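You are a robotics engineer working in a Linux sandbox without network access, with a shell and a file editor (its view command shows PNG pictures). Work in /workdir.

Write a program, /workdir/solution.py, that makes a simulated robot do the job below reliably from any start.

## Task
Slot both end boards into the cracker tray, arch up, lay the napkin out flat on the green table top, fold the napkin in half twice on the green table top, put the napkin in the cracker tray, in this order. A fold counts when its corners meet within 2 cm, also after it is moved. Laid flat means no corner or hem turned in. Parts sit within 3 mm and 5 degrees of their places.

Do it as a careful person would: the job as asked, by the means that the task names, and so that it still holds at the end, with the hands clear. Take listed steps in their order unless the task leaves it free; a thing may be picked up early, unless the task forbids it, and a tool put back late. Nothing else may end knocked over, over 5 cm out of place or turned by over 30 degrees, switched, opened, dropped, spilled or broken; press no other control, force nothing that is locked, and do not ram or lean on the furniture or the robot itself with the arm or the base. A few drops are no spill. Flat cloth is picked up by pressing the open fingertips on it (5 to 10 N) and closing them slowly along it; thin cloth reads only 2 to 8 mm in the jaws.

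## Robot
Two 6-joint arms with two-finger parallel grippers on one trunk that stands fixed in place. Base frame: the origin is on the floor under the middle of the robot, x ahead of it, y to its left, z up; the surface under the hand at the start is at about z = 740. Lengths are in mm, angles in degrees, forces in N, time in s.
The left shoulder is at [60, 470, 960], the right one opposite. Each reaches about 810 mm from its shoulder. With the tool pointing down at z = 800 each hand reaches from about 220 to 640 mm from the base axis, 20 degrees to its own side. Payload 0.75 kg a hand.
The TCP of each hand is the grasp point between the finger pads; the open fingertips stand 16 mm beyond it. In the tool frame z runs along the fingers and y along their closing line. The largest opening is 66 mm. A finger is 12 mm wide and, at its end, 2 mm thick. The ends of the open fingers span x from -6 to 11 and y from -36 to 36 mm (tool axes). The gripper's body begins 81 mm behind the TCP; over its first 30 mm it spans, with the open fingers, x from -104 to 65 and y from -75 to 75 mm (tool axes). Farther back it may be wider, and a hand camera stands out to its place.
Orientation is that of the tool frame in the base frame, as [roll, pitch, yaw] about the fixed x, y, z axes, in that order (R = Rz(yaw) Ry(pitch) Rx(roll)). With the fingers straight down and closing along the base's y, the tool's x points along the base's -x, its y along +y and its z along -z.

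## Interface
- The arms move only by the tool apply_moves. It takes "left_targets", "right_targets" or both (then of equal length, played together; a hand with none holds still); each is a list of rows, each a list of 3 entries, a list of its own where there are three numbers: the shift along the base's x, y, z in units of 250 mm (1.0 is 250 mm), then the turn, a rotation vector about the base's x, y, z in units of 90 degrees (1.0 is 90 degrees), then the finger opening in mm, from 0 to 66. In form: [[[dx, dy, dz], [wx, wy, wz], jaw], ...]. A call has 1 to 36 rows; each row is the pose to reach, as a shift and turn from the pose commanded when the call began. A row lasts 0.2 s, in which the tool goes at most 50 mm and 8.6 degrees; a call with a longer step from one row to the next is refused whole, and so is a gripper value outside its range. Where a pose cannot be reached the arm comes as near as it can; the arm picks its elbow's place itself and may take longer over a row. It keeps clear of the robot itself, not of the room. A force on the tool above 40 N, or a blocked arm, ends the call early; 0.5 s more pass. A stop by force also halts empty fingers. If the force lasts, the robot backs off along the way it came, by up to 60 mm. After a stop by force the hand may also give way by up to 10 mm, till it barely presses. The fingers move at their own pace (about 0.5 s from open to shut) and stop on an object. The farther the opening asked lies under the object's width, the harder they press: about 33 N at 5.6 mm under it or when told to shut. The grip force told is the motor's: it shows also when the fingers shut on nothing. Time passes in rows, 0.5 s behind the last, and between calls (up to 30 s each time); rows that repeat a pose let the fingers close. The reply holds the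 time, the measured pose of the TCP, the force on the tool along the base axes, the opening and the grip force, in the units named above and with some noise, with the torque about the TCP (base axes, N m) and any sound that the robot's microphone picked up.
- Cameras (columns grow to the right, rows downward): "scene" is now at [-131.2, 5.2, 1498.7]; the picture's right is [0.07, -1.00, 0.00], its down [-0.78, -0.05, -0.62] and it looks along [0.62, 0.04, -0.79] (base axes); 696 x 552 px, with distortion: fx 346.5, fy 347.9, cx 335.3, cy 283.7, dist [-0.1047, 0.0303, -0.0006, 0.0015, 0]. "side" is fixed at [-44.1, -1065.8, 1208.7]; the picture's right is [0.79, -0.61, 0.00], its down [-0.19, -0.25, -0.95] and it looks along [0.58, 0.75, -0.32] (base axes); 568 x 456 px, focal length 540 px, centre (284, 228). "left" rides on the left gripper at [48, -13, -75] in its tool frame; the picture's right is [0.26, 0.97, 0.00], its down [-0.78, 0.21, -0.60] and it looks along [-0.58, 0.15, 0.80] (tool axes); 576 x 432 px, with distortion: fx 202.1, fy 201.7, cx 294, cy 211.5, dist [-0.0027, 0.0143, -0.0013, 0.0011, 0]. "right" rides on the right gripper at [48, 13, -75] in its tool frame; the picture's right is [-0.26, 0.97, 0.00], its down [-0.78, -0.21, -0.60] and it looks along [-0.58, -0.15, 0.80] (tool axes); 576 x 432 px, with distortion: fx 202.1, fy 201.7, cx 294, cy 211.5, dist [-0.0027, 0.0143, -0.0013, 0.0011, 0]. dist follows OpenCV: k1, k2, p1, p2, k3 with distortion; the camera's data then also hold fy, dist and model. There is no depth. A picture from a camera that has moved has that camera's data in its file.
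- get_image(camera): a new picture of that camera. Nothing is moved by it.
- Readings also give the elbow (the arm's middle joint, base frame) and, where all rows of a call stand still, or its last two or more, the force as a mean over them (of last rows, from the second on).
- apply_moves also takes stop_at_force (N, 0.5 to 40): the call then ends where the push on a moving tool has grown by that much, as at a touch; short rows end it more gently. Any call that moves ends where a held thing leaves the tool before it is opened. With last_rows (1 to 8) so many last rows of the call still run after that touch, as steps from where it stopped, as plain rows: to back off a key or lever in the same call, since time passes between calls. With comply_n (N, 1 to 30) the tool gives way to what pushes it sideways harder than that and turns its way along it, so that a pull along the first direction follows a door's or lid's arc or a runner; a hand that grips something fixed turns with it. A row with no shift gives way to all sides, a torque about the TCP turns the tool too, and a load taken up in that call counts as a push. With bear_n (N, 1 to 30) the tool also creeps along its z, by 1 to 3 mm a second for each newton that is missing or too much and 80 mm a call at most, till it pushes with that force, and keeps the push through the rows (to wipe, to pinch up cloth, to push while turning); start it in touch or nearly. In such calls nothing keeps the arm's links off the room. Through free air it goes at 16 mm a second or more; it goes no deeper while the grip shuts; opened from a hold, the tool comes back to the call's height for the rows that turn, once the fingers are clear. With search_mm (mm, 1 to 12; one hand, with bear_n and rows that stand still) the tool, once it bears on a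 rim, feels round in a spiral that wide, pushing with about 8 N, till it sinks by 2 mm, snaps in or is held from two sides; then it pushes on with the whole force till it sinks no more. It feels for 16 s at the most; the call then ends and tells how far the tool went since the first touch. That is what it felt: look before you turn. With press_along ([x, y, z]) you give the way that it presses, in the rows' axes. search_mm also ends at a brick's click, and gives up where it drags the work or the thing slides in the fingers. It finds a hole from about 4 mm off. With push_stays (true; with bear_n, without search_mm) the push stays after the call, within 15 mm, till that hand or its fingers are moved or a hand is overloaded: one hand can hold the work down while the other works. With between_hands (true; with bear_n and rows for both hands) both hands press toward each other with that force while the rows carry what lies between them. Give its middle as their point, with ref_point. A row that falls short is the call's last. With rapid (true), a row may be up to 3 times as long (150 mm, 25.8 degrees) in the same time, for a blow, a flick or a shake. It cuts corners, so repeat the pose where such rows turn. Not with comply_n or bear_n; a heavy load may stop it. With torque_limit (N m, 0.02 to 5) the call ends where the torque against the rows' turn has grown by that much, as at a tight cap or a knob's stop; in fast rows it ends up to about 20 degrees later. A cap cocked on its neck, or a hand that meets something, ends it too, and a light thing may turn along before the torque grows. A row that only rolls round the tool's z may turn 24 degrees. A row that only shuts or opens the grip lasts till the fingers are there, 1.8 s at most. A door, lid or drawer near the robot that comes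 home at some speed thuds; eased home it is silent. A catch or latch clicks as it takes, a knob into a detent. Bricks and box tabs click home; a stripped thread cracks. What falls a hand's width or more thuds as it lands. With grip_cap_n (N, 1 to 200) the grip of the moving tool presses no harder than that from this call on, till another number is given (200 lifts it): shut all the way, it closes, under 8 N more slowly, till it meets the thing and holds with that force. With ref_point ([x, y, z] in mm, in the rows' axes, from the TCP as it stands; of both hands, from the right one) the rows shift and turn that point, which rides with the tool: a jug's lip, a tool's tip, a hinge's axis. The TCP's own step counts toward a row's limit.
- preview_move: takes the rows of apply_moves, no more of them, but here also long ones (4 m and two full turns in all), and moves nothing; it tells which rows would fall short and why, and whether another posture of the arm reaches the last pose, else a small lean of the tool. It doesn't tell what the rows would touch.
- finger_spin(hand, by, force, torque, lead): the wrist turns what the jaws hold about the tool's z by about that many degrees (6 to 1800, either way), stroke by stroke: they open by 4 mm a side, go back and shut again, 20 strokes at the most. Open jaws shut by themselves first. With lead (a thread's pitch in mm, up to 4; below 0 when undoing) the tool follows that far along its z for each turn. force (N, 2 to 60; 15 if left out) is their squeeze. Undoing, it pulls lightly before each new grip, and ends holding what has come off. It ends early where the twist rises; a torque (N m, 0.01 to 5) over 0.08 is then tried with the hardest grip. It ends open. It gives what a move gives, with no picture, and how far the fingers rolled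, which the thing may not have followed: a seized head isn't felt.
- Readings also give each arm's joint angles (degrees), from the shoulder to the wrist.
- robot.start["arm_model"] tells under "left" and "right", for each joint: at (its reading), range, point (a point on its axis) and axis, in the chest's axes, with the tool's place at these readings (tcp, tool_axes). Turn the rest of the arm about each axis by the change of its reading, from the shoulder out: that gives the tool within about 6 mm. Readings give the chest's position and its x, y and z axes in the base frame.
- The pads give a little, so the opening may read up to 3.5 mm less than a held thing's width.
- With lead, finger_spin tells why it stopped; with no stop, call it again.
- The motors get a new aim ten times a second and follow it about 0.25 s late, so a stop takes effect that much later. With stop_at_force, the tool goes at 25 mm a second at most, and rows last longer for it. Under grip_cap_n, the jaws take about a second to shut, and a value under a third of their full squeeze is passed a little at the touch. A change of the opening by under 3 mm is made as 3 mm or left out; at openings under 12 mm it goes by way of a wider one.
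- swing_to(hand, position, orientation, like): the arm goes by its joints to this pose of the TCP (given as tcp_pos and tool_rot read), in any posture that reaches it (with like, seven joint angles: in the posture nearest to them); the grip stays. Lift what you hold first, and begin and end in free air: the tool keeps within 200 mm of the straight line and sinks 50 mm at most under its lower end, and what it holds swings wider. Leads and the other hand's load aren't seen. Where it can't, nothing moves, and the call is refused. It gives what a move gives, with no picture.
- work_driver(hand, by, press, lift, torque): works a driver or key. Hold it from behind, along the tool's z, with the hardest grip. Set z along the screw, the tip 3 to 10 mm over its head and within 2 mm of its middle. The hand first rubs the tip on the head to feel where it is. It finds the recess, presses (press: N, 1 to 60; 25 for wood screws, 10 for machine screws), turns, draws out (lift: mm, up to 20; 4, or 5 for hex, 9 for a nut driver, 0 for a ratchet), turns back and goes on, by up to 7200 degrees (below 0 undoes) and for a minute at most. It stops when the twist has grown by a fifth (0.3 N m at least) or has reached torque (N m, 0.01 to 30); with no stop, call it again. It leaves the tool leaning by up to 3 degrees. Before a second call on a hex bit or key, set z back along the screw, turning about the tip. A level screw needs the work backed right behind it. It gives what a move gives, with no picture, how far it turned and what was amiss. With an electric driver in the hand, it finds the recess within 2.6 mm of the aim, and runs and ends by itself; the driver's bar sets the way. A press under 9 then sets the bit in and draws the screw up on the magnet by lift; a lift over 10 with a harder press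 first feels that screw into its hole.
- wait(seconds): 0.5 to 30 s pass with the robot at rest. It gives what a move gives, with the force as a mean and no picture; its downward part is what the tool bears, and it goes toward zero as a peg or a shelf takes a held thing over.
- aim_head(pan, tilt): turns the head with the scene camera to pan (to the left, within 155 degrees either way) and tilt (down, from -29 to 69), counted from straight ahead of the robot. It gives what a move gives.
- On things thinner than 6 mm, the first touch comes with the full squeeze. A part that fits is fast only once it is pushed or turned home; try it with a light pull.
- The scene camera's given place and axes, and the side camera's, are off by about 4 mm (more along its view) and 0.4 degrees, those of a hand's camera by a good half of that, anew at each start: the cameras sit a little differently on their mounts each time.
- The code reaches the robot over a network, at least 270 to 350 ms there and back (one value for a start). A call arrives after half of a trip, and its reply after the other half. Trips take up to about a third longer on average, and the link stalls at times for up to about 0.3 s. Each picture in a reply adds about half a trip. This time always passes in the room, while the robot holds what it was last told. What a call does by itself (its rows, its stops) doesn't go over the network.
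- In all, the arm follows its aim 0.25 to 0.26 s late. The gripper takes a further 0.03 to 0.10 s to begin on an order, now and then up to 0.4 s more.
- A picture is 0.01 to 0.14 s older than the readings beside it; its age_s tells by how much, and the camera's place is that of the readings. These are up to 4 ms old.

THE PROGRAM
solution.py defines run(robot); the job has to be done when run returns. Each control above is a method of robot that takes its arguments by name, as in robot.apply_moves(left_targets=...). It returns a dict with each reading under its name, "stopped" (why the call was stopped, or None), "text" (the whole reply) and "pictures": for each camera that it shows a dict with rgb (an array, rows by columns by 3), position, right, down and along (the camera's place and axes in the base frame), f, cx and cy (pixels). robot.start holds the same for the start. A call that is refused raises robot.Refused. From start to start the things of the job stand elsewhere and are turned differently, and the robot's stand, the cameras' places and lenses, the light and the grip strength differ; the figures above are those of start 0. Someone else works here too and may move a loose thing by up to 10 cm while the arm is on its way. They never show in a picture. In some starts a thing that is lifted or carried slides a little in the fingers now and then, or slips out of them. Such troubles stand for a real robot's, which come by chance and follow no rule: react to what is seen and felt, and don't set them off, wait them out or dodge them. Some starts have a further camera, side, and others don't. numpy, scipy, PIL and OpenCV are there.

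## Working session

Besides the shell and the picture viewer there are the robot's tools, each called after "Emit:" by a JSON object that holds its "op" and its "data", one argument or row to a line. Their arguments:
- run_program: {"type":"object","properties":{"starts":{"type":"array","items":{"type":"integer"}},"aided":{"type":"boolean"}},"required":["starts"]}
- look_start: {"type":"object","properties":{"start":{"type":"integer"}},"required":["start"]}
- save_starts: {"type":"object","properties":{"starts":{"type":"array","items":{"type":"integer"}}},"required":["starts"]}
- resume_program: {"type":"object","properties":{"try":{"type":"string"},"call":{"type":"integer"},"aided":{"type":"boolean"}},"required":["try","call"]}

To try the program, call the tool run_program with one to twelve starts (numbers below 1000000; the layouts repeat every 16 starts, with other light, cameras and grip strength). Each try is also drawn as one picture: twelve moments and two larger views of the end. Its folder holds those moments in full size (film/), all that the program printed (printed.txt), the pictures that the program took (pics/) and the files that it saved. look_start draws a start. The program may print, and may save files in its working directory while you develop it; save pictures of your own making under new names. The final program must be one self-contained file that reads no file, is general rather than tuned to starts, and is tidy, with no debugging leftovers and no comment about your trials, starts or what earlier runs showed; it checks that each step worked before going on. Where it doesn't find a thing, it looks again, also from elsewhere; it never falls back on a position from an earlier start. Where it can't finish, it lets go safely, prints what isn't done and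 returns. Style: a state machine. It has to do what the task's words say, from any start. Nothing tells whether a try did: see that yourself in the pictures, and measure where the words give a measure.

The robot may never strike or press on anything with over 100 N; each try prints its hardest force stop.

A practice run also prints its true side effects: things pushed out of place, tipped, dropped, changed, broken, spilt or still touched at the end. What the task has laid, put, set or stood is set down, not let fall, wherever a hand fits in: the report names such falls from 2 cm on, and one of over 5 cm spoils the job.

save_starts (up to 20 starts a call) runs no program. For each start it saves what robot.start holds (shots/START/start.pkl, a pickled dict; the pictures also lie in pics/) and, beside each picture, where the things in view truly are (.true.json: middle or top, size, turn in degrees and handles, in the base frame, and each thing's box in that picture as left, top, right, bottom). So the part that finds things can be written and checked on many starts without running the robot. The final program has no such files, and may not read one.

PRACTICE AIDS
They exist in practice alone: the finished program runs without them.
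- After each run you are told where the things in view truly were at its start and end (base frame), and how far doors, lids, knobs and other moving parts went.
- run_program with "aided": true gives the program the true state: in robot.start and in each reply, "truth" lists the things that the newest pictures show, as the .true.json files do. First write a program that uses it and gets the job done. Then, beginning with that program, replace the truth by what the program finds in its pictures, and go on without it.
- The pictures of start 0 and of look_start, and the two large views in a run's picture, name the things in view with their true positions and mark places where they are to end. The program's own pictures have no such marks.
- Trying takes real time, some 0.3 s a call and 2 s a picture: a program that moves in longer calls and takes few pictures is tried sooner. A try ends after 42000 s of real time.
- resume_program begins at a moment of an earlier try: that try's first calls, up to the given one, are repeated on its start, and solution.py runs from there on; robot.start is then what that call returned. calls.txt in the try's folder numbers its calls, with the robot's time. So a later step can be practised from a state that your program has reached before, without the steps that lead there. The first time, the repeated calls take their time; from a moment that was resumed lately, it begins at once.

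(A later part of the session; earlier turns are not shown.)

View /workdir/runs/098_start1009/film.png

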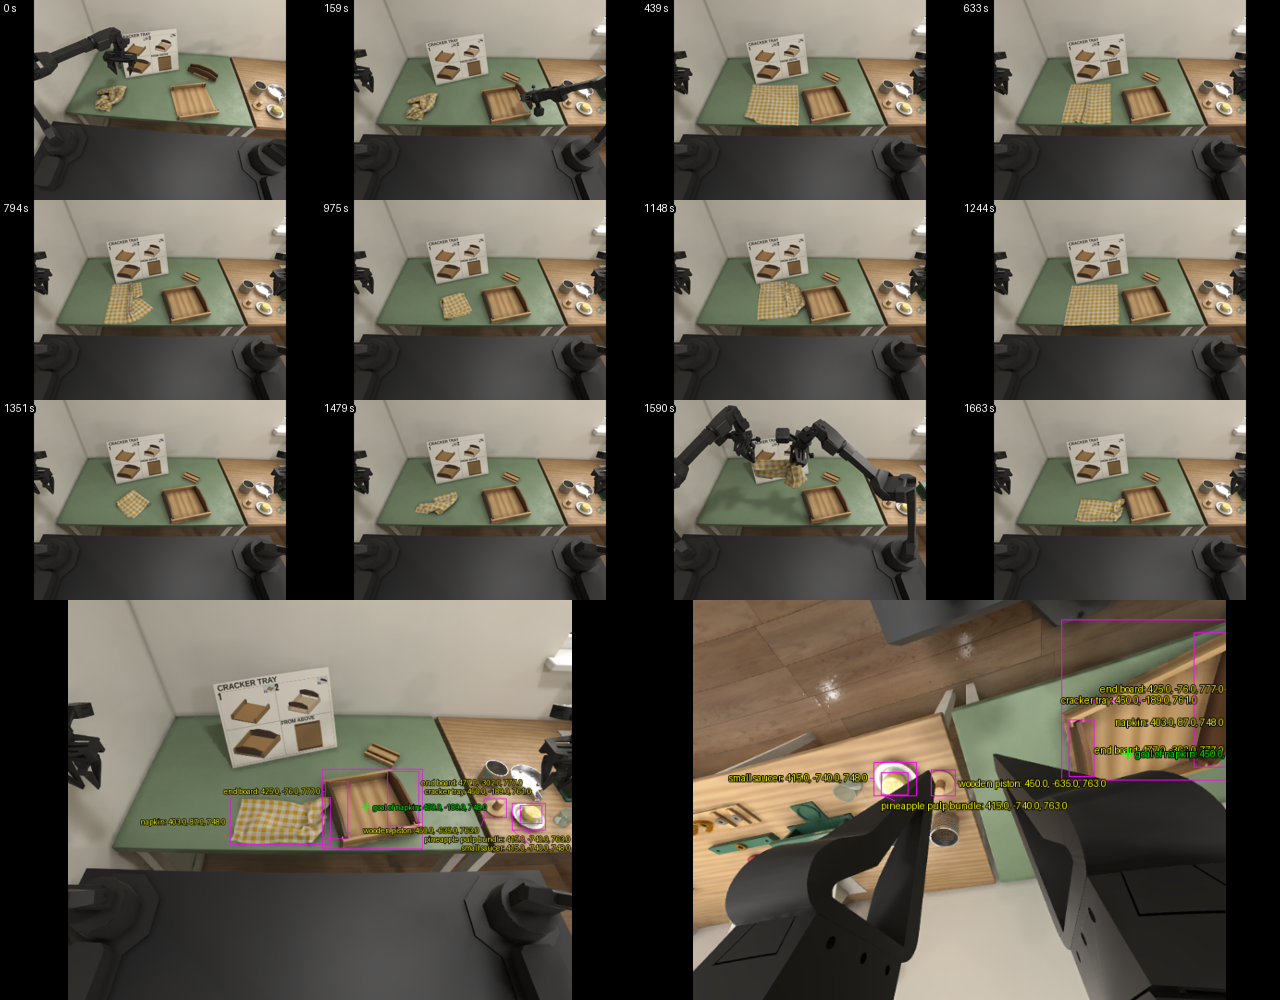

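```bash
cd /workdir && ls && cmp solution.py solution_097.py && echo same && wc -l src/*.py
```

```text
build.sh
dev
pics
runs
shots
solution.py
solution_097.py
src
src_024
src_065
src_066
src_067
src_070
src_071
src_096
src_097
src_ctx12
src_ctx17
src_ctx18
src_ctx19a
src_ctx20a
src_ctx23
src_ctx25
src_ctx26
src_ctx27
start0
v
same
   123 src/a_geom.py
   289 src/b_fit.py
   276 src/c_robot.py
   241 src/d_survey.py
   224 src/e_reach.py
   351 src/f_boards.py
   267 src/g_cloth.py
   471 src/h_plans.py
   249 src/i_hands.py
   546 src/j_job.py
  3037 total
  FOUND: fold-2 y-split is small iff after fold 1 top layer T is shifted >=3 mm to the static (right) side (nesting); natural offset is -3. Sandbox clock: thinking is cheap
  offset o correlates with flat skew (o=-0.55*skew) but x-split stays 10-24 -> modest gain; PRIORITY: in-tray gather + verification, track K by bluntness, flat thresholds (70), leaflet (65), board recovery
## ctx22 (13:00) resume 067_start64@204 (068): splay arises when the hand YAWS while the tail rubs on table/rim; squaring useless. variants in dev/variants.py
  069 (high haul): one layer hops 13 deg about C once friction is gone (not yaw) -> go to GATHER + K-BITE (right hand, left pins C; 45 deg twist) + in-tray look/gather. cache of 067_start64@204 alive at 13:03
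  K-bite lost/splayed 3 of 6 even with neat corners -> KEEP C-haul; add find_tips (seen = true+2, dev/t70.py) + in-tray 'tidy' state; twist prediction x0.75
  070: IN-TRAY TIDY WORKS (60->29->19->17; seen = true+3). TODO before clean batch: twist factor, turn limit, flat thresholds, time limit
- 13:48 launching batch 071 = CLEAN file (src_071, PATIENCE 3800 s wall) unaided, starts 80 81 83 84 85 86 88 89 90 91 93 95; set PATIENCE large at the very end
  071 result (CLEAN, unaided; 90 min): OK 80(11) 84(10) 85(18.5) 88(17) 90(15) 91(16) 93(13); FAIL 83 (27, unseen), 86 (35, unseen), 89 (91: corner folded back unseen), 81 (layout 1 never flat), 95 (board slipped out, lies on table). = 7/12
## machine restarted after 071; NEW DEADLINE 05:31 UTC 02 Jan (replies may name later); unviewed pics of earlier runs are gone
PLAN (17:30): (B) fold study batch: stepwise swing logs + right-hand pictures, re-swing while K2 is still held, forced nudges; (A) fallen-board recovery; (C) layout 1/7; 86 = tidy accepted seen 23 (slant .65 too small); 83 = top layers short along a hem (no outline evidence)
```

```bash
cd /workdir && cat src/h_plans.py
```

```text
# ---------------------------------------------------------------- plans for the napkin

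CORNER_INSET, HEM_INSET, CREASE_AHEAD, BITE_DEPTH, PIN_INSET = 15.0, 13.0, 15.0, 23.0, 32.0
WHOLE_HANG, HALF_HANG, WHOLE_SPAN = 290.0, 155.0, 298.0
DRAW_GAP, HEM_DRAW, HEM_LEAD, OVERHANG = 36.0, 40.0, 35.0, 68.0
HALF_DIAGONAL, GATHER_DEPTH, LONGEST_TWIST = SIDE / 4 * math.sqrt(2), 7.0, 120.0

# The second fold: degrees that the swung half has yet to go, and degrees by which its held part is raised about its diagonal.
SWING = ((90, 160), (90, 135), (90, 110), (85, 90), (70, 80), (55, 70), (40, 60), (28, 48), (18, 42), (8, 40), (6, 26),
         (4, 16), (3, 10))
SWING_LAG = 5.0


class Lay:
    """A way to lay down cloth that hangs from the hands: they come down while they draw it along the table."""

    def __init__(self, end, line, way, run, over_edge=False):
        self.end, self.line, self.way, self.run = np.array([end[0], end[1], TABLE_Z]), line, way, run
        self.over_edge = over_edge
        self.across, self.travel = heading(line), heading(line + 90 * way)

    def rectangle(self, width, length):
        """Points round the patch of table that reaches back from the hands' last place."""
        u, v = np.meshgrid(np.linspace(-length, 0, 13), np.linspace(-width / 2, width / 2, 13))
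        rim = (np.abs(v) == width / 2) | (u == 0) | (u == -length)
        return self.end + u[rim, None] * self.travel + v[rim, None] * self.across

    def descent(self, length, low):
        """Marks (way still to go, height) for the point between the hands, from hanging free to this low one."""
        first, second = np.array([[self.run, length + 12], [self.run - 45, length - 18]])
        return [first, second, (second + low) / 2, low]

    def fold_course(self):
        return self.places(self.descent(HALF_HANG, (max(self.run - 1.3 * HALF_HANG - 30, 12), 15)) + [(0, 6)])

    def hem_course(self):
        """For cloth held near its leading end: the hands set it down short of its place and then draw it on."""
        short = HEM_LEAD + HEM_DRAW
        last = [(short - 20, 16), (HEM_LEAD, 12)] if self.over_edge else [(short, 3), (HEM_LEAD, 3)]
        return self.places(self.descent(WHOLE_HANG, (short - 4, 20)) + last)

    def places(self, marks):
        return [self.end - back * self.travel + UP * height for back, height in marks]


class Pair:
    """Two hands that hold cloth between them, and how each is turned to the line from right to left."""

    def __init__(self, poses, ease=2.0):
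        self.poses, self.ease = poses, ease
        left, right = (tip_of(T) for _, T in sorted(poses.items(), key=lambda item: item[0].name))
        self.middle, self.line, self.span = (left + right) / 2, bearing(left - right), np.linalg.norm((left - right)[:2])

    def station(self, middle, line=None):
        swing = 0.0 if line is None else wrap(line - self.line)
        half = heading(self.line + swing) * (self.span - self.ease) / 2
        return {arm: (middle + (half if arm.name == "left" else -half) + UP * arm.floor, tool_yaw(T) + swing)
                for arm, T in self.poses.items()}

    def outward(self, arm):
        return heading(self.line) * (1 if arm.name == "left" else -1)


def strain(lay, span, height, lead=0.0):
    """A cost that grows as the hands get toward the end of their reach in a lay."""
    cost = 0.0
    for middle, easy in ((lay.end - lead * lay.travel, 640), (lay.end - lay.run * lay.travel, 770 - 0.15 * height)):
        for name, sign in (("left", 0.5), ("right", -0.5)):
            cost += (max(math.dist((middle + sign * span * lay.across)[:2], SHOULDER[name][:2]) - easy, 0) / 35) ** 2
    return cost


def lays(table, width, length, lines, ways, runs, overhang):
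    """(cost, lay) of the lays that leave cloth of this size on the free table; overhang is the mm that cost 1."""
    ends = np.stack(np.meshgrid(np.arange(230, 700, 10.0), np.arange(-130, 300, 12.0), [0.0]), axis=-1).reshape(-1, 1, 3)
    front = max(table.near, NEAREST_TOUCH - 12)
    for line, way in itertools.product(lines, ways):
        shape = Lay((0, 0), line, way, 0)
        near, over = table.crowding(ends + shape.rectangle(width, length), 12, front + 8)
        costs = near / 6 + over / overhang + table.crowding(ends + shape.rectangle(width, 1), 0, front + 20)[1]
        swept = [table.crowding(ends + shape.rectangle(width, run), 4, PLATFORM_X + 22) for run in runs]
        swept = np.array([(near + over) / 10 + (max(runs) - run) / 35 for (near, over), run in zip(swept, runs)])
        costs = costs + swept.min(axis=0)
        for k in np.flatnonzero(costs < costs.min() + 6):
            yield costs[k], Lay(ends[k, 0], line, way, runs[swept[:, k].argmin()])


def lay_paths(table, pair, lay, course, lift=True, twist=0.0):
    """Paths that take held cloth to the start of a lay's course and along it, or None."""
    top = np.array([pair.middle[0], pair.middle[1], course[0][2]])
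    stations = [pair.station(pair.middle + UP * 30), pair.station(top)] if lift else []
    stations.append(pair.station((top + course[0]) / 2 + UP * 15, pair.line + wrap(lay.line - pair.line) / 2))
    return table.carry(pair.poses, stations + [pair.station(place, lay.line) for place in course], twist)


def best_lay(ranked, paths_of):
    """The best (lay, paths) of the first few (cost, lay) that are unlike each other, or None."""
    plans, tried = [], []
    for cost, lay in sorted(ranked, key=lambda item: item[0]):
        if len(tried) >= 30 or plans and (len(tried) >= 8 or min(plan[0] for plan in plans) < cost + 0.6):
            break
        if any(np.linalg.norm(lay.end - other.end) + 100 * np.linalg.norm(lay.travel - other.travel)
               + 0.7 * abs(lay.run - other.run) * lay.over_edge < 22 for other in tried):
            continue
        tried.append(lay)
        paths = paths_of(lay)
        if paths:
            plans.append((cost + 0.7 * sum(askew(path[-1]) for path in paths.values()), lay, paths))
    return min(plans, key=lambda plan: plan[0])[1:] if plans else None


def free_middle(table):
    """The middle of the place where the napkin has most room to lie open within both arms' reach."""
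    def cost(item):
        return item[0] + (np.linalg.norm(item[1].end - [400 + SIDE / 2, 50, TABLE_Z]) / 50) ** 2

    lay = min(lays(table, SIDE + 20, SIDE, [90], [-1], [SIDE], 6), key=cost)[1]
    return lay.end - SIDE / 2 * lay.travel


def openings(table, home, way, span):
    """(cost, lay) of the lays that spread the whole napkin, toward the robot (way 1) or away from it.

    Where there is room in front of the table, a whole hem that leads may also be left hanging over the edge.
    """
    found = [(cost + (np.linalg.norm(lay.end - SIDE / 2 * lay.travel - home) / 45) ** 2 + ((lay.line - 90) / 25) ** 2, lay)
             for cost, lay in lays(table, SIDE + 10, SIDE, (70, 80, 90, 100, 110), [way], (360, 385, 410), 8)]
    if way > 0 and span > WHOLE_SPAN - 33 and table.edge - OVERHANG > NEAREST_TOUCH - 10:
        found += [(3.5 + max(WHOLE_SPAN - span, 0) / 40 + abs(aside) / 12 + (385 - run) / 35,
                   Lay((table.edge - OVERHANG, home[1] + aside), 90, way, run, True)) for aside in (0, -24) for run in (385, 350)]
    return [(cost + strain(lay, span, WHOLE_HANG, HEM_LEAD), lay) for cost, lay in found]


def hem_first(table, paths, travel):
    """The paths of a hem course with the fingers pointing ahead while they come down, so that the hem lands ahead."""
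    def pointing(arm, T):
        ahead = math.degrees(math.asin(T[:3, 2] @ travel))
        turned = (about_tips(T, np.cross(travel, UP) * max(lean - ahead, 0)) for lean in (26, 18, 10))
        return next((P for P in turned if arm.slack(P) > 3 and table.admits(P, 2)), T)

    return {arm: path[:-3] + [pointing(arm, T) for T in path[-3:-1]] + path[-2:] for arm, path in paths.items()}


def plan_opening(table, pair, home, way):
    """(lay, paths) that lay hanging cloth out open, in this way if it can be."""
    for way in (way, -way):
        plan = best_lay(openings(table, home, way, pair.span),
                        lambda lay: lay_paths(table, pair, lay, lay.hem_course(), lift=False, twist=36))
        if plan:
            return plan[0], hem_first(table, plan[1], plan[0].travel)
    raise Setback("there is no room to lay the napkin out")


def plan_lift(table, pair, home):
    """Paths that lift held cloth off the table, with the hands side by side over its free middle; or None."""
    top = np.array([min(home[0], 420), min(home[1], 90), TABLE_Z + SIDE + 30])
    swing = wrap(90 - pair.line)
    return table.carry(pair.poses, [pair.station(pair.middle + UP * 30)] + [
        pair.station(pair.middle + (top - pair.middle) * [part ** 2, part ** 2, part], pair.line + swing * part ** 2)
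        for part in (0.45, 0.75, 1.0)])


def plan_setting_down(table, holding, home):
    """Paths that lift held cloth clear of the tray and trail it down onto the table's free middle."""
    middle = np.mean([arm.tip for arm in holding], axis=0)
    top = np.array([middle[0], middle[1], max(middle[2], TABLE_Z + 300)])
    ways = [np.array([1.0, 0, 0]), np.array([0, -1.0, 0])][::1 if middle[1] > home[1] - 160 else -1]
    for way, reach in itertools.product(ways, (1.0, 0.5, 0.0)):
        places = [home + way * ahead * reach + UP * height for ahead, height in ((90, top[2] - TABLE_Z), (-10, 150), (-110, 10))]
        paths = table.carry({arm: arm.pose for arm in holding}, [
            {arm: (arm.tip + place - middle, tool_yaw(arm.pose)) for arm in holding} for place in [top] + places])
        if paths:
            return paths
    return {arm: arm.nearest(shifted(arm.pose, UP * (TABLE_Z + LOW_THINGS + 10 - middle[2]))) for arm in holding}


def edge_grasps(table, cloth, arms, a, b, margin):
    """(cost, poses) to pinch the cloth at both ends of a stretch of its outline, for either order of the hands."""
    ends, found = [], []
    for tip, along in ((a, unit(b - a)), (b, unit(a - b))):
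        spots = [(cloth.spot(tip, bearing(along) + 90 + skew, PINCH_GAP, margin), skew) for skew in (0, -15, 15, -30, 30, -50, 50)]
        ends.append((tip, along, [(spot, skew) for spot, skew in spots if spot is not None]))
    for order in (ends, ends[::-1]):
        if order[0][1][1] < 0.3:
            found.append(best_together({arm: [
                (0.5 * cost + (abs(skew) / 25) ** 1.5 + max(np.linalg.norm(spot - tip) - 44, 0) / 10, T) for spot, skew in spots
                for cost, T in table.stances(arm, spot, bearing(along) + 90 + skew)]
                for arm, (tip, along, spots) in zip(arms, order)}, PINCH_GAP))
    return [grasp for grasp in found if grasp and Pair(grasp[1]).span > 110]


def plan_hang(table, edges, cloth, arms, home, margin):
    """(cost, poses, way to lay) for the best of these edges to lift the napkin by; or None."""
    lay_cost = {way: min(cost for cost, _ in openings(table, home, way, WHOLE_SPAN)) for way in (1, -1)}
    plans = []
    for cost, a, b in edges[:8]:
        if plans and cost > min(plan[0] for plan in plans) - 0.3:
            break
        for effort, poses in edge_grasps(table, cloth, arms, a, b, margin):
            pair = Pair(poses)
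            way = 1 if np.cross(b - a, UP) @ heading(pair.line + 90) > 0 else -1
            if plan_lift(table, pair, home):
                plans.append((cost + 0.4 * effort + 0.15 * (lay_cost[way] - min(lay_cost.values())) + 0.7 * (way < 0), poses, way))
    return min(plans, key=lambda plan: plan[0], default=None)


def plan_peel(table, cloth, arm, side):
    """(pose, path) to pinch the napkin's tip on this side and carry it over the rest, to the table's free left part; or None."""
    tip, end = cloth.outline[np.argmax(cloth.outline @ side)], np.array([table.near + 110, 380, TABLE_Z + 10])
    spots = [(along, cloth.spot(tip, along, PINCH_GAP, 13)) for along in range(0, 180, 30)]
    grasps = [(cost + np.linalg.norm(spot - tip) / 10, T) for along, spot in spots if spot is not None
              for cost, T in table.stances(arm, spot, along)]
    for _, T in sorted(grasps, key=lambda grasp: grasp[0])[:6]:
        path = table.carry({arm: T}, [{arm: (tip_of(T) + part * (end - tip_of(T)) + UP * height, tool_yaw(T))}
                                      for part, height in ((0.03, 30), (0.25, 200), (0.55, 230), (0.8, 90), (1, 0))])
        if path:
            return {arm: T}, path
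    return None


def plan_drag(table, cloth, arms, goal):
    """{arm: path} for a stroke that slides the napkin toward a goal by its foremost part; or None."""
    shift, options = goal - cloth.middle, []
    inner = cloth.points[table.chart.value(cloth.depth, cloth.points) > 16]
    for arm, ahead in itertools.product(arms, (200, 50, 0) if len(inner) else ()):
        start = inner[np.linalg.norm(inner - cloth.middle - ahead * unit(shift), axis=1).argmin()]
        for part in (1.0, 0.8, 0.6):
            found = table.strokes(arm, np.linspace(start, start + part * shift, 3))
            options += [(cost + 10 * (1 - part) + (200 - ahead) / 150, {arm: path}) for cost, path in found]
            if found:
                break
    return min(options, key=lambda option: option[0])[1] if options else None


def resting_place(table, arms, home):
    """The corners of the best place for the open napkin: on the free table as far as that has room, and handy for folding."""
    places = []
    for dx, dy, yaw in itertools.product(range(-24, 41, 4), range(-48, 49, 12), (0, -3, 3, -6, 6)):
        corners = home + [dx, dy, 0] + (SIDE / 2 + 3) * np.array([[-1, -1, 0], [1, -1, 0], [1, 1, 0], [-1, 1, 0]]) @ rot_z(yaw).T
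        near, over = table.crowding(np.linspace(corners, np.roll(corners, -1, axis=0), 40).reshape(-1, 3), 14, table.near + 26)
        reach = max(math.dist(corners[:2, :2].mean(axis=0), SHOULDER["right"][:2]) - 560, 0)
        places.append((near / 3 + 3 * max(near - 12, 0) + (over / 9) ** 2 + reach / 15 + (dx / 40) ** 2 + (dy / 50) ** 2 + abs(yaw) / 5, corners))
    places = [(cost, fold_grasp(table, arms, (corners[[0, 2]] + corners[[1, 3]]) / 2 + [8, 0, 0]), corners)
              for cost, corners in sorted(places, key=lambda place: place[0])[:20]]
    return min(places, key=lambda place: place[0] + (0.3 * place[1][0] if place[1] else 10))[2]


def pair_strokes(table, arms, courses, spin=0.0):
    """Paths for the left and the right fingertips through a series of pairs of points; or None."""
    choice = best_together({arm: table.strokes(arm, courses[:, k], spin) for k, arm in enumerate(arms)}, STROKE_GAP)
    return choice and choice[1]


def plan_turn(table, cloth, arms, end, spin):
    """Strokes that turn the napkin counter-clockwise by this angle while its middle goes to this place; or None."""
    start = cloth.middle

    def courses(points, bulge):
        return np.array([start + part * (end - start) + np.multiply(bulge, math.sin(math.pi * part))
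                         + (points - start) @ rot_z(part * spin).T for part in np.linspace(0, 1, 7)])

    options = []
    for bulge in itertools.product(range(-100, 21, 20), range(-20, 101, 20), [0]):
        near, over = table.crowding(courses(cloth.outline[::4], bulge)[1:-1].reshape(-1, 3), 10, table.near)
        options.append((near + (over / 45) ** 2 + np.linalg.norm(bulge) / 50, bulge))
    for line, (cost, bulge), part in itertools.product((90, 72, 55), sorted(options)[:6], (0.8, 0.68, 0.56, 0.44)):
        across = heading(line - spin / 2)
        extent = np.percentile((cloth.points - start) @ across, [100, 0])
        grips = [cloth.spot(start + part * reach * across, 0, 0, 16) for reach in extent]
        strokes = cost < 22 and all(grip is not None for grip in grips) and pair_strokes(table, arms, courses(grips, bulge), spin)
        if strokes:
            return strokes
    return None


def plan_swivel(table, cloth, arms, home, a, b):
    """Strokes that bring this edge of the napkin to where both hands can take it, toward the robot if that is the nearer way."""
    facing = bearing(np.cross(b - a, UP))
    spin = -facing if abs(facing) < 55 else wrap(180 - facing)
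    for part in (0.8, 0.55):
        x, y, _ = min(home + (np.array([a, b]) - cloth.middle) @ rot_z(part * spin).T - SHOULDER["right"], key=lambda end: end[1])
        beyond = x - math.sqrt(max(565 ** 2 - max(y - 120, 0) ** 2, 400 ** 2))
        strokes = plan_turn(table, cloth, arms, home - [np.clip(beyond, 0, 110), 0, 0], part * spin)
        if strokes:
            return strokes
    return None


def plan_shove(table, cloth, arms, rest):
    """Strokes that stretch the napkin sideways and push it toward the robot until its near part hangs over the edge; or None."""
    far = table.edge + SIDE - np.clip(2 * cloth.tuck + 30, 80, 110)
    sides = np.array([unit(cloth.corners[3] - cloth.corners[2]), unit(cloth.corners[0] - cloth.corners[1])])
    for back, inset in itertools.product((0, 25, 50), (42, 60)):
        x = max(NEAREST_TOUCH + 4, table.edge + 22, table.near + 8) + back
        starts = cloth.corners[[2, 1]] + (far - x) * sides + np.outer([inset, -inset], cloth.normals[RIGHT_HEM])
        ends = [[x, rest[:, 1].mean() + side * (SIDE / 2 + 5 - inset), TABLE_Z] for side in (1, -1)]
        strokes = pair_strokes(table, arms, np.linspace(starts, ends, 3))
        if strokes:
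            return strokes
    return None


def plan_draw_back(table, cloth, corners, rest):
    """Strokes that draw the napkin to its resting place, each hand as near to a far corner as it reaches; or None."""
    options = {arm: [] for arm in corners}
    for (arm, k), back, inward in itertools.product(corners.items(), range(0, 201, 40), (0, 50, 100)):
        side = 2 * k - 3
        start = cloth.spot(cloth.peaks[k] - [back, side * inward, 0], 0, 0, 16)
        if start is not None and len(options[arm]) < 40:
            course = np.linspace(start, start + rest[k] - cloth.corners[k] + [0, 2 * side, 0], 3)
            options[arm] += [(cost + (back + inward) / 20, path) for cost, path in table.strokes(arm, course)]
    choice = best_together(options, STROKE_GAP)
    return choice and choice[1]


def plan_smoothing(table, arms, corner, outward):
    """(arm, first pose, last pose) for fingertips that pass from inside the napkin to the tip of this corner; or None."""
    options = [(cost, arm, *path) for arm in arms for cost, path in table.strokes(arm, corner - np.outer([44, 11], outward))]
    return min(options, key=lambda option: option[0])[1:] if options else None


def fold_grasp(table, arms, ends):
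    """The best (cost, poses) to pinch a line across the napkin near both ends, with wrist roll to spare in the left hand."""
    left_end, right_end = sorted(ends, key=lambda end: -end[1])
    inward, options = unit(right_end - left_end), {}
    for arm, end, sign in zip(arms, (left_end, right_end), (1, -1)):
        options[arm] = [(cost + (skew / 15) ** 2, T) for skew in (0, -12, 12, -24, 24, -36, 36) for cost, T in table.stances(
            arm, end + sign * inward * (HEM_INSET + PINCH_GAP / 2 * math.sin(math.radians(abs(skew)))), bearing(inward) + 90 + skew)
            if sign < 0 or T[:3, 0] @ inward > 0]
    return best_together(options, PINCH_GAP)


def swing_path(table, arm, T, other_end, travel):
    """The path, or None, on which a hand swings its end of a crease round by way of the hems onto the other end.

    The half that goes along turns over on its diagonal. It is kept up toward the end, or it would drag the lying half.
    """
    centre = np.r_[((tip_of(T) + other_end) / 2 + CREASE_AHEAD * travel)[:2], TABLE_Z]
    home = (other_end - centre) * [1, 1, 0]
    sweep = wrap(bearing(home) - bearing(tip_of(T) - centre))
    lever = unit(travel + unit((other_end - tip_of(T)) * [1, 1, 0]))
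    stations = []
    for to_go, raised in SWING:
        part, (cosine, sine, _) = 1 - to_go / 180, heading(raised)
        spoke = home * (1 - 0.02 * min(1, 4 * math.sin(math.pi * part))) + (home @ lever) * (lever * (cosine - 1) + UP * sine)
        turned = 180 * np.sign(sweep) * part + wrap(bearing(spoke) - bearing(home))
        stations.append({arm: (centre + rot_z(sweep * (part - 1)) @ spoke + UP * arm.floor, tool_yaw(T) + turned)})
    return table.carry({arm: T}, stations)


def tray_distance(tray, points):
    """How far points lie from the tray's outline."""
    return np.linalg.norm(np.maximum(np.abs(apply(inverse(tray), points)[..., :2]) - [125, 128], 0), axis=-1)


def plan_fold(table, arms, corners, tray):
    """(grasp poses, lay, paths) that halve the napkin with the hems far, where the left hand can halve it again."""
    left, right = arms
    middles = (corners + np.roll(corners, -1, axis=0)) / 2

    def handiness(lay):
        near_end = lay.end - lay.across * pair.span / 2
        centre = lay.end - lay.across * SIDE / 4 - lay.travel * (SIDE / 4 - CREASE_AHEAD)
        corner = np.array([max(centre[0], table.near + HALF_DIAGONAL + 10), centre[1] - HALF_DIAGONAL, TABLE_Z])
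        gap = tray_distance(tray, corner) - 55
        return (max(gap / 70, -gap / 12) ** 2 + ((corner[0] - centre[0]) / 30) ** 2 + ((lay.line - 90) / 15) ** 2
                + (max(math.dist(near_end[:2], SHOULDER["left"][:2]) - 570, 0) / 14) ** 2
                + (max(math.dist(corner[:2], SHOULDER["right"][:2]) - 560, 0) / 40) ** 2
                + (wrap(lay.line - pair.line) / 50) ** 2 + strain(lay, pair.span, HALF_HANG))

    def paths_of(lay):
        paths = lay_paths(table, pair, lay, lay.fold_course())
        return paths and swing_path(table, left, paths[left][-1], tip_of(paths[right][-1]), lay.travel) and paths

    grasps = filter(None, (fold_grasp(table, arms, middles[[k, k + 2]]) for k in (0, 1)))
    for _, poses in sorted(grasps, key=lambda grasp: grasp[0] + abs(wrap(Pair(grasp[1]).line - 90)) / 20):
        pair = Pair(poses, ease=0.0)
        plan = best_lay([(cost + handiness(lay), lay) for cost, lay in lays(
            table, pair.span + 30, HALF_HANG + 8, (80, 90, 100), [1], (200, 225), 1)], paths_of)
        if plan:
            return (poses, *plan)
    return None


class Haul:
    """The way of the folded napkin, drawn by one corner, over the tray's left side and along a diagonal of its floor."""

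    def __init__(self, tray, centre):
        self.frame = pose(tray[:3, 3], rot_z(wrap(yaw_of(tray), 90) - 90))
        over_board = abs(self.frame[:3, 0] @ tray[:3, 1]) > 0.7
        self.rim = TRAY_FLOOR + BOARD_HEIGHT if over_board else WALL_TOP
        self.side = 1 if apply(inverse(self.frame), centre)[1] < 15 else -1
        self.direction = unit((self.place(-125, -52, 0) - centre) * [1, 1, 0])
        self.end = self.place(81, 79, TRAY_FLOOR)

    def place(self, inward, aside, height):
        return apply(self.frame, [inward, self.side * aside, height])

    @property
    def tail(self):
        """Where the opposite corner comes to lie, and the way it points."""
        corner = self.place(-72, -62, TRAY_FLOOR)
        return corner, unit(corner - self.end)

    def path(self, arm, T):
        """Poses from this one on, or None. The hand stays above the rim until little of the napkin is left outside."""
        marks = [(-125, -52, self.rim + 42, 0, 0), (-60, -52, self.rim + 58, 8, 0), (0, -28, self.rim / 3 + 92, 30, 0),
                 (48, 28, 76, 44, 4), (76, 66, 42, 47, 8), (81, 79, TRAY_FLOOR + 4, 45, 10)]
        ahead, about = yaw_of(self.frame), 180 * (T[:3, 0] @ self.direction < 0)
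        poses = [tip_pose(self.place(inward, aside, height + arm.floor), ahead + about + self.side * yaw, lean, ahead + self.side * yaw)
                 for inward, aside, height, yaw, lean in marks]
        poses = [arm.nearest(P) for P in [shifted(blend(T, poses[0], 0.5), UP * 10)] + poses]
        return poses if min(map(arm.slack, poses)) > 0 and arm.follows([T] + poses) else None


def plan_tidy(table, arm, corner, outward, spread):
    """(pose, opening) for fingertips on the tray's floor about the tips of the napkin's corner, clear of the rim; or None."""
    found, wanted = [], min(spread + 36, WIDE_GAP)
    for less, back, turn in itertools.product((0, 8, 16), (0, 6, 12, 20), (0, -15, 15, -30, 30)):
        if found and min(option[0] for option in found) < less / 6 + back / 4 + abs(turn) / 15:
            continue
        stances = table.stances(arm, corner - outward * (GATHER_DEPTH + back), bearing(outward) + 90 + turn, wanted - less, TRAY_FLOOR)
        found += [(less / 6 + back / 4 + abs(turn) / 15 + cost / 4 + (T[:3, 0] @ outward < 0), T, wanted - less) for cost, T in stances]
    return min(found, key=lambda option: option[0])[1:] if found else None


def plan_twist(table, arms, cloth, outward, tray):
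    """(arm, first pose, last pose) for open fingertips that turn this corner of the folded napkin toward the tray; or None.

    They turn clockwise, which draws the top layer back from where the second fold has left it.
    """
    centre, places, found = cloth.corners.mean(axis=0), [], []
    for shift in itertools.product(range(-30, 31, 6), range(-30, 31, 6), [0]):
        direction = Haul(tray, centre + shift).direction
        corners = centre + shift + HALF_DIAGONAL * np.array([heading(bearing(direction) + 90 * k) for k in range(4)])
        gap = tray_distance(tray, corners[0]) - 50
        places.append((np.dot(table.crowding(corners, 8, table.near + 6), [0.2, 0.2]) + max(gap / 90, -gap / 8) ** 2
                       + (np.linalg.norm(shift) / 28) ** 2, np.array(shift), wrap(bearing(direction) - bearing(outward))))
    _, shift, angle = min(places, key=lambda place: place[0])
    angle = max(wrap(angle + 120) - 120, -LONGEST_TWIST)
    for arm, yaw, lean in itertools.product(arms, range(0, 360, 15), (0, 10, 20)):
        first, last = (touch_pose(centre + part * shift, yaw + part * angle, lean, None, WIDE_GAP) for part in (0, 1))
        slack = min(table.bears(arm, blend(first, last, part), WIDE_GAP) for part in (0, 0.5, 1))
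        if slack > 0 and abs(arm.joints(first)[5] - arm.joints(last)[5]) < abs(angle) + 30:
            found.append((effort(arm, first, slack) + effort(arm, last, slack) + lean / 10, arm, first, last))
    return min(found, key=lambda option: option[0])[1:] if found else None


def plan_ironing(table, arms, start, end, inward):
    """(arm, poses) for open fingertips that stand just inside a crease, one after the other along it; or None."""
    along, options = unit(end - start), []
    for arm in arms:
        stances = [table.stances(arm, point, bearing(along), WIDE_GAP)
                   for point in np.linspace(start + 42 * along, end - 38 * along, 3) + 11 * inward]
        for way in (inward, -inward):
            alike = [[(cost, T) for cost, T in found if T[:3, 0] @ way > 0] for found in stances]
            best = [min(found, key=lambda stance: stance[0]) for found in alike if found]
            if best:
                options.append((sum(cost - 10 for cost, _ in best), arm, [T for _, T in best]))
    return min(options, key=lambda option: option[0])[1:] if options else None


def plan_straddle(table, pinning, arm, corner, outward, suits=lambda T: True):
    """Poses for an arm's open fingertips on either side of the napkin's corner and the other's on the opposite one; or None."""
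    stances = table.stances(arm, corner - outward * BITE_DEPTH, bearing(outward) + 90, WIDE_GAP)
    pins = table.strokes(pinning, [corner - outward * (2 * HALF_DIAGONAL - PIN_INSET)])
    choice = best_together({pinning: [(cost, T) for cost, (T,) in pins],
                            arm: [(cost + 4 * (T[:3, 0] @ outward < 0), T) for cost, T in stances if suits(T)]}, WIDE_GAP)
    return choice and choice[1]
```

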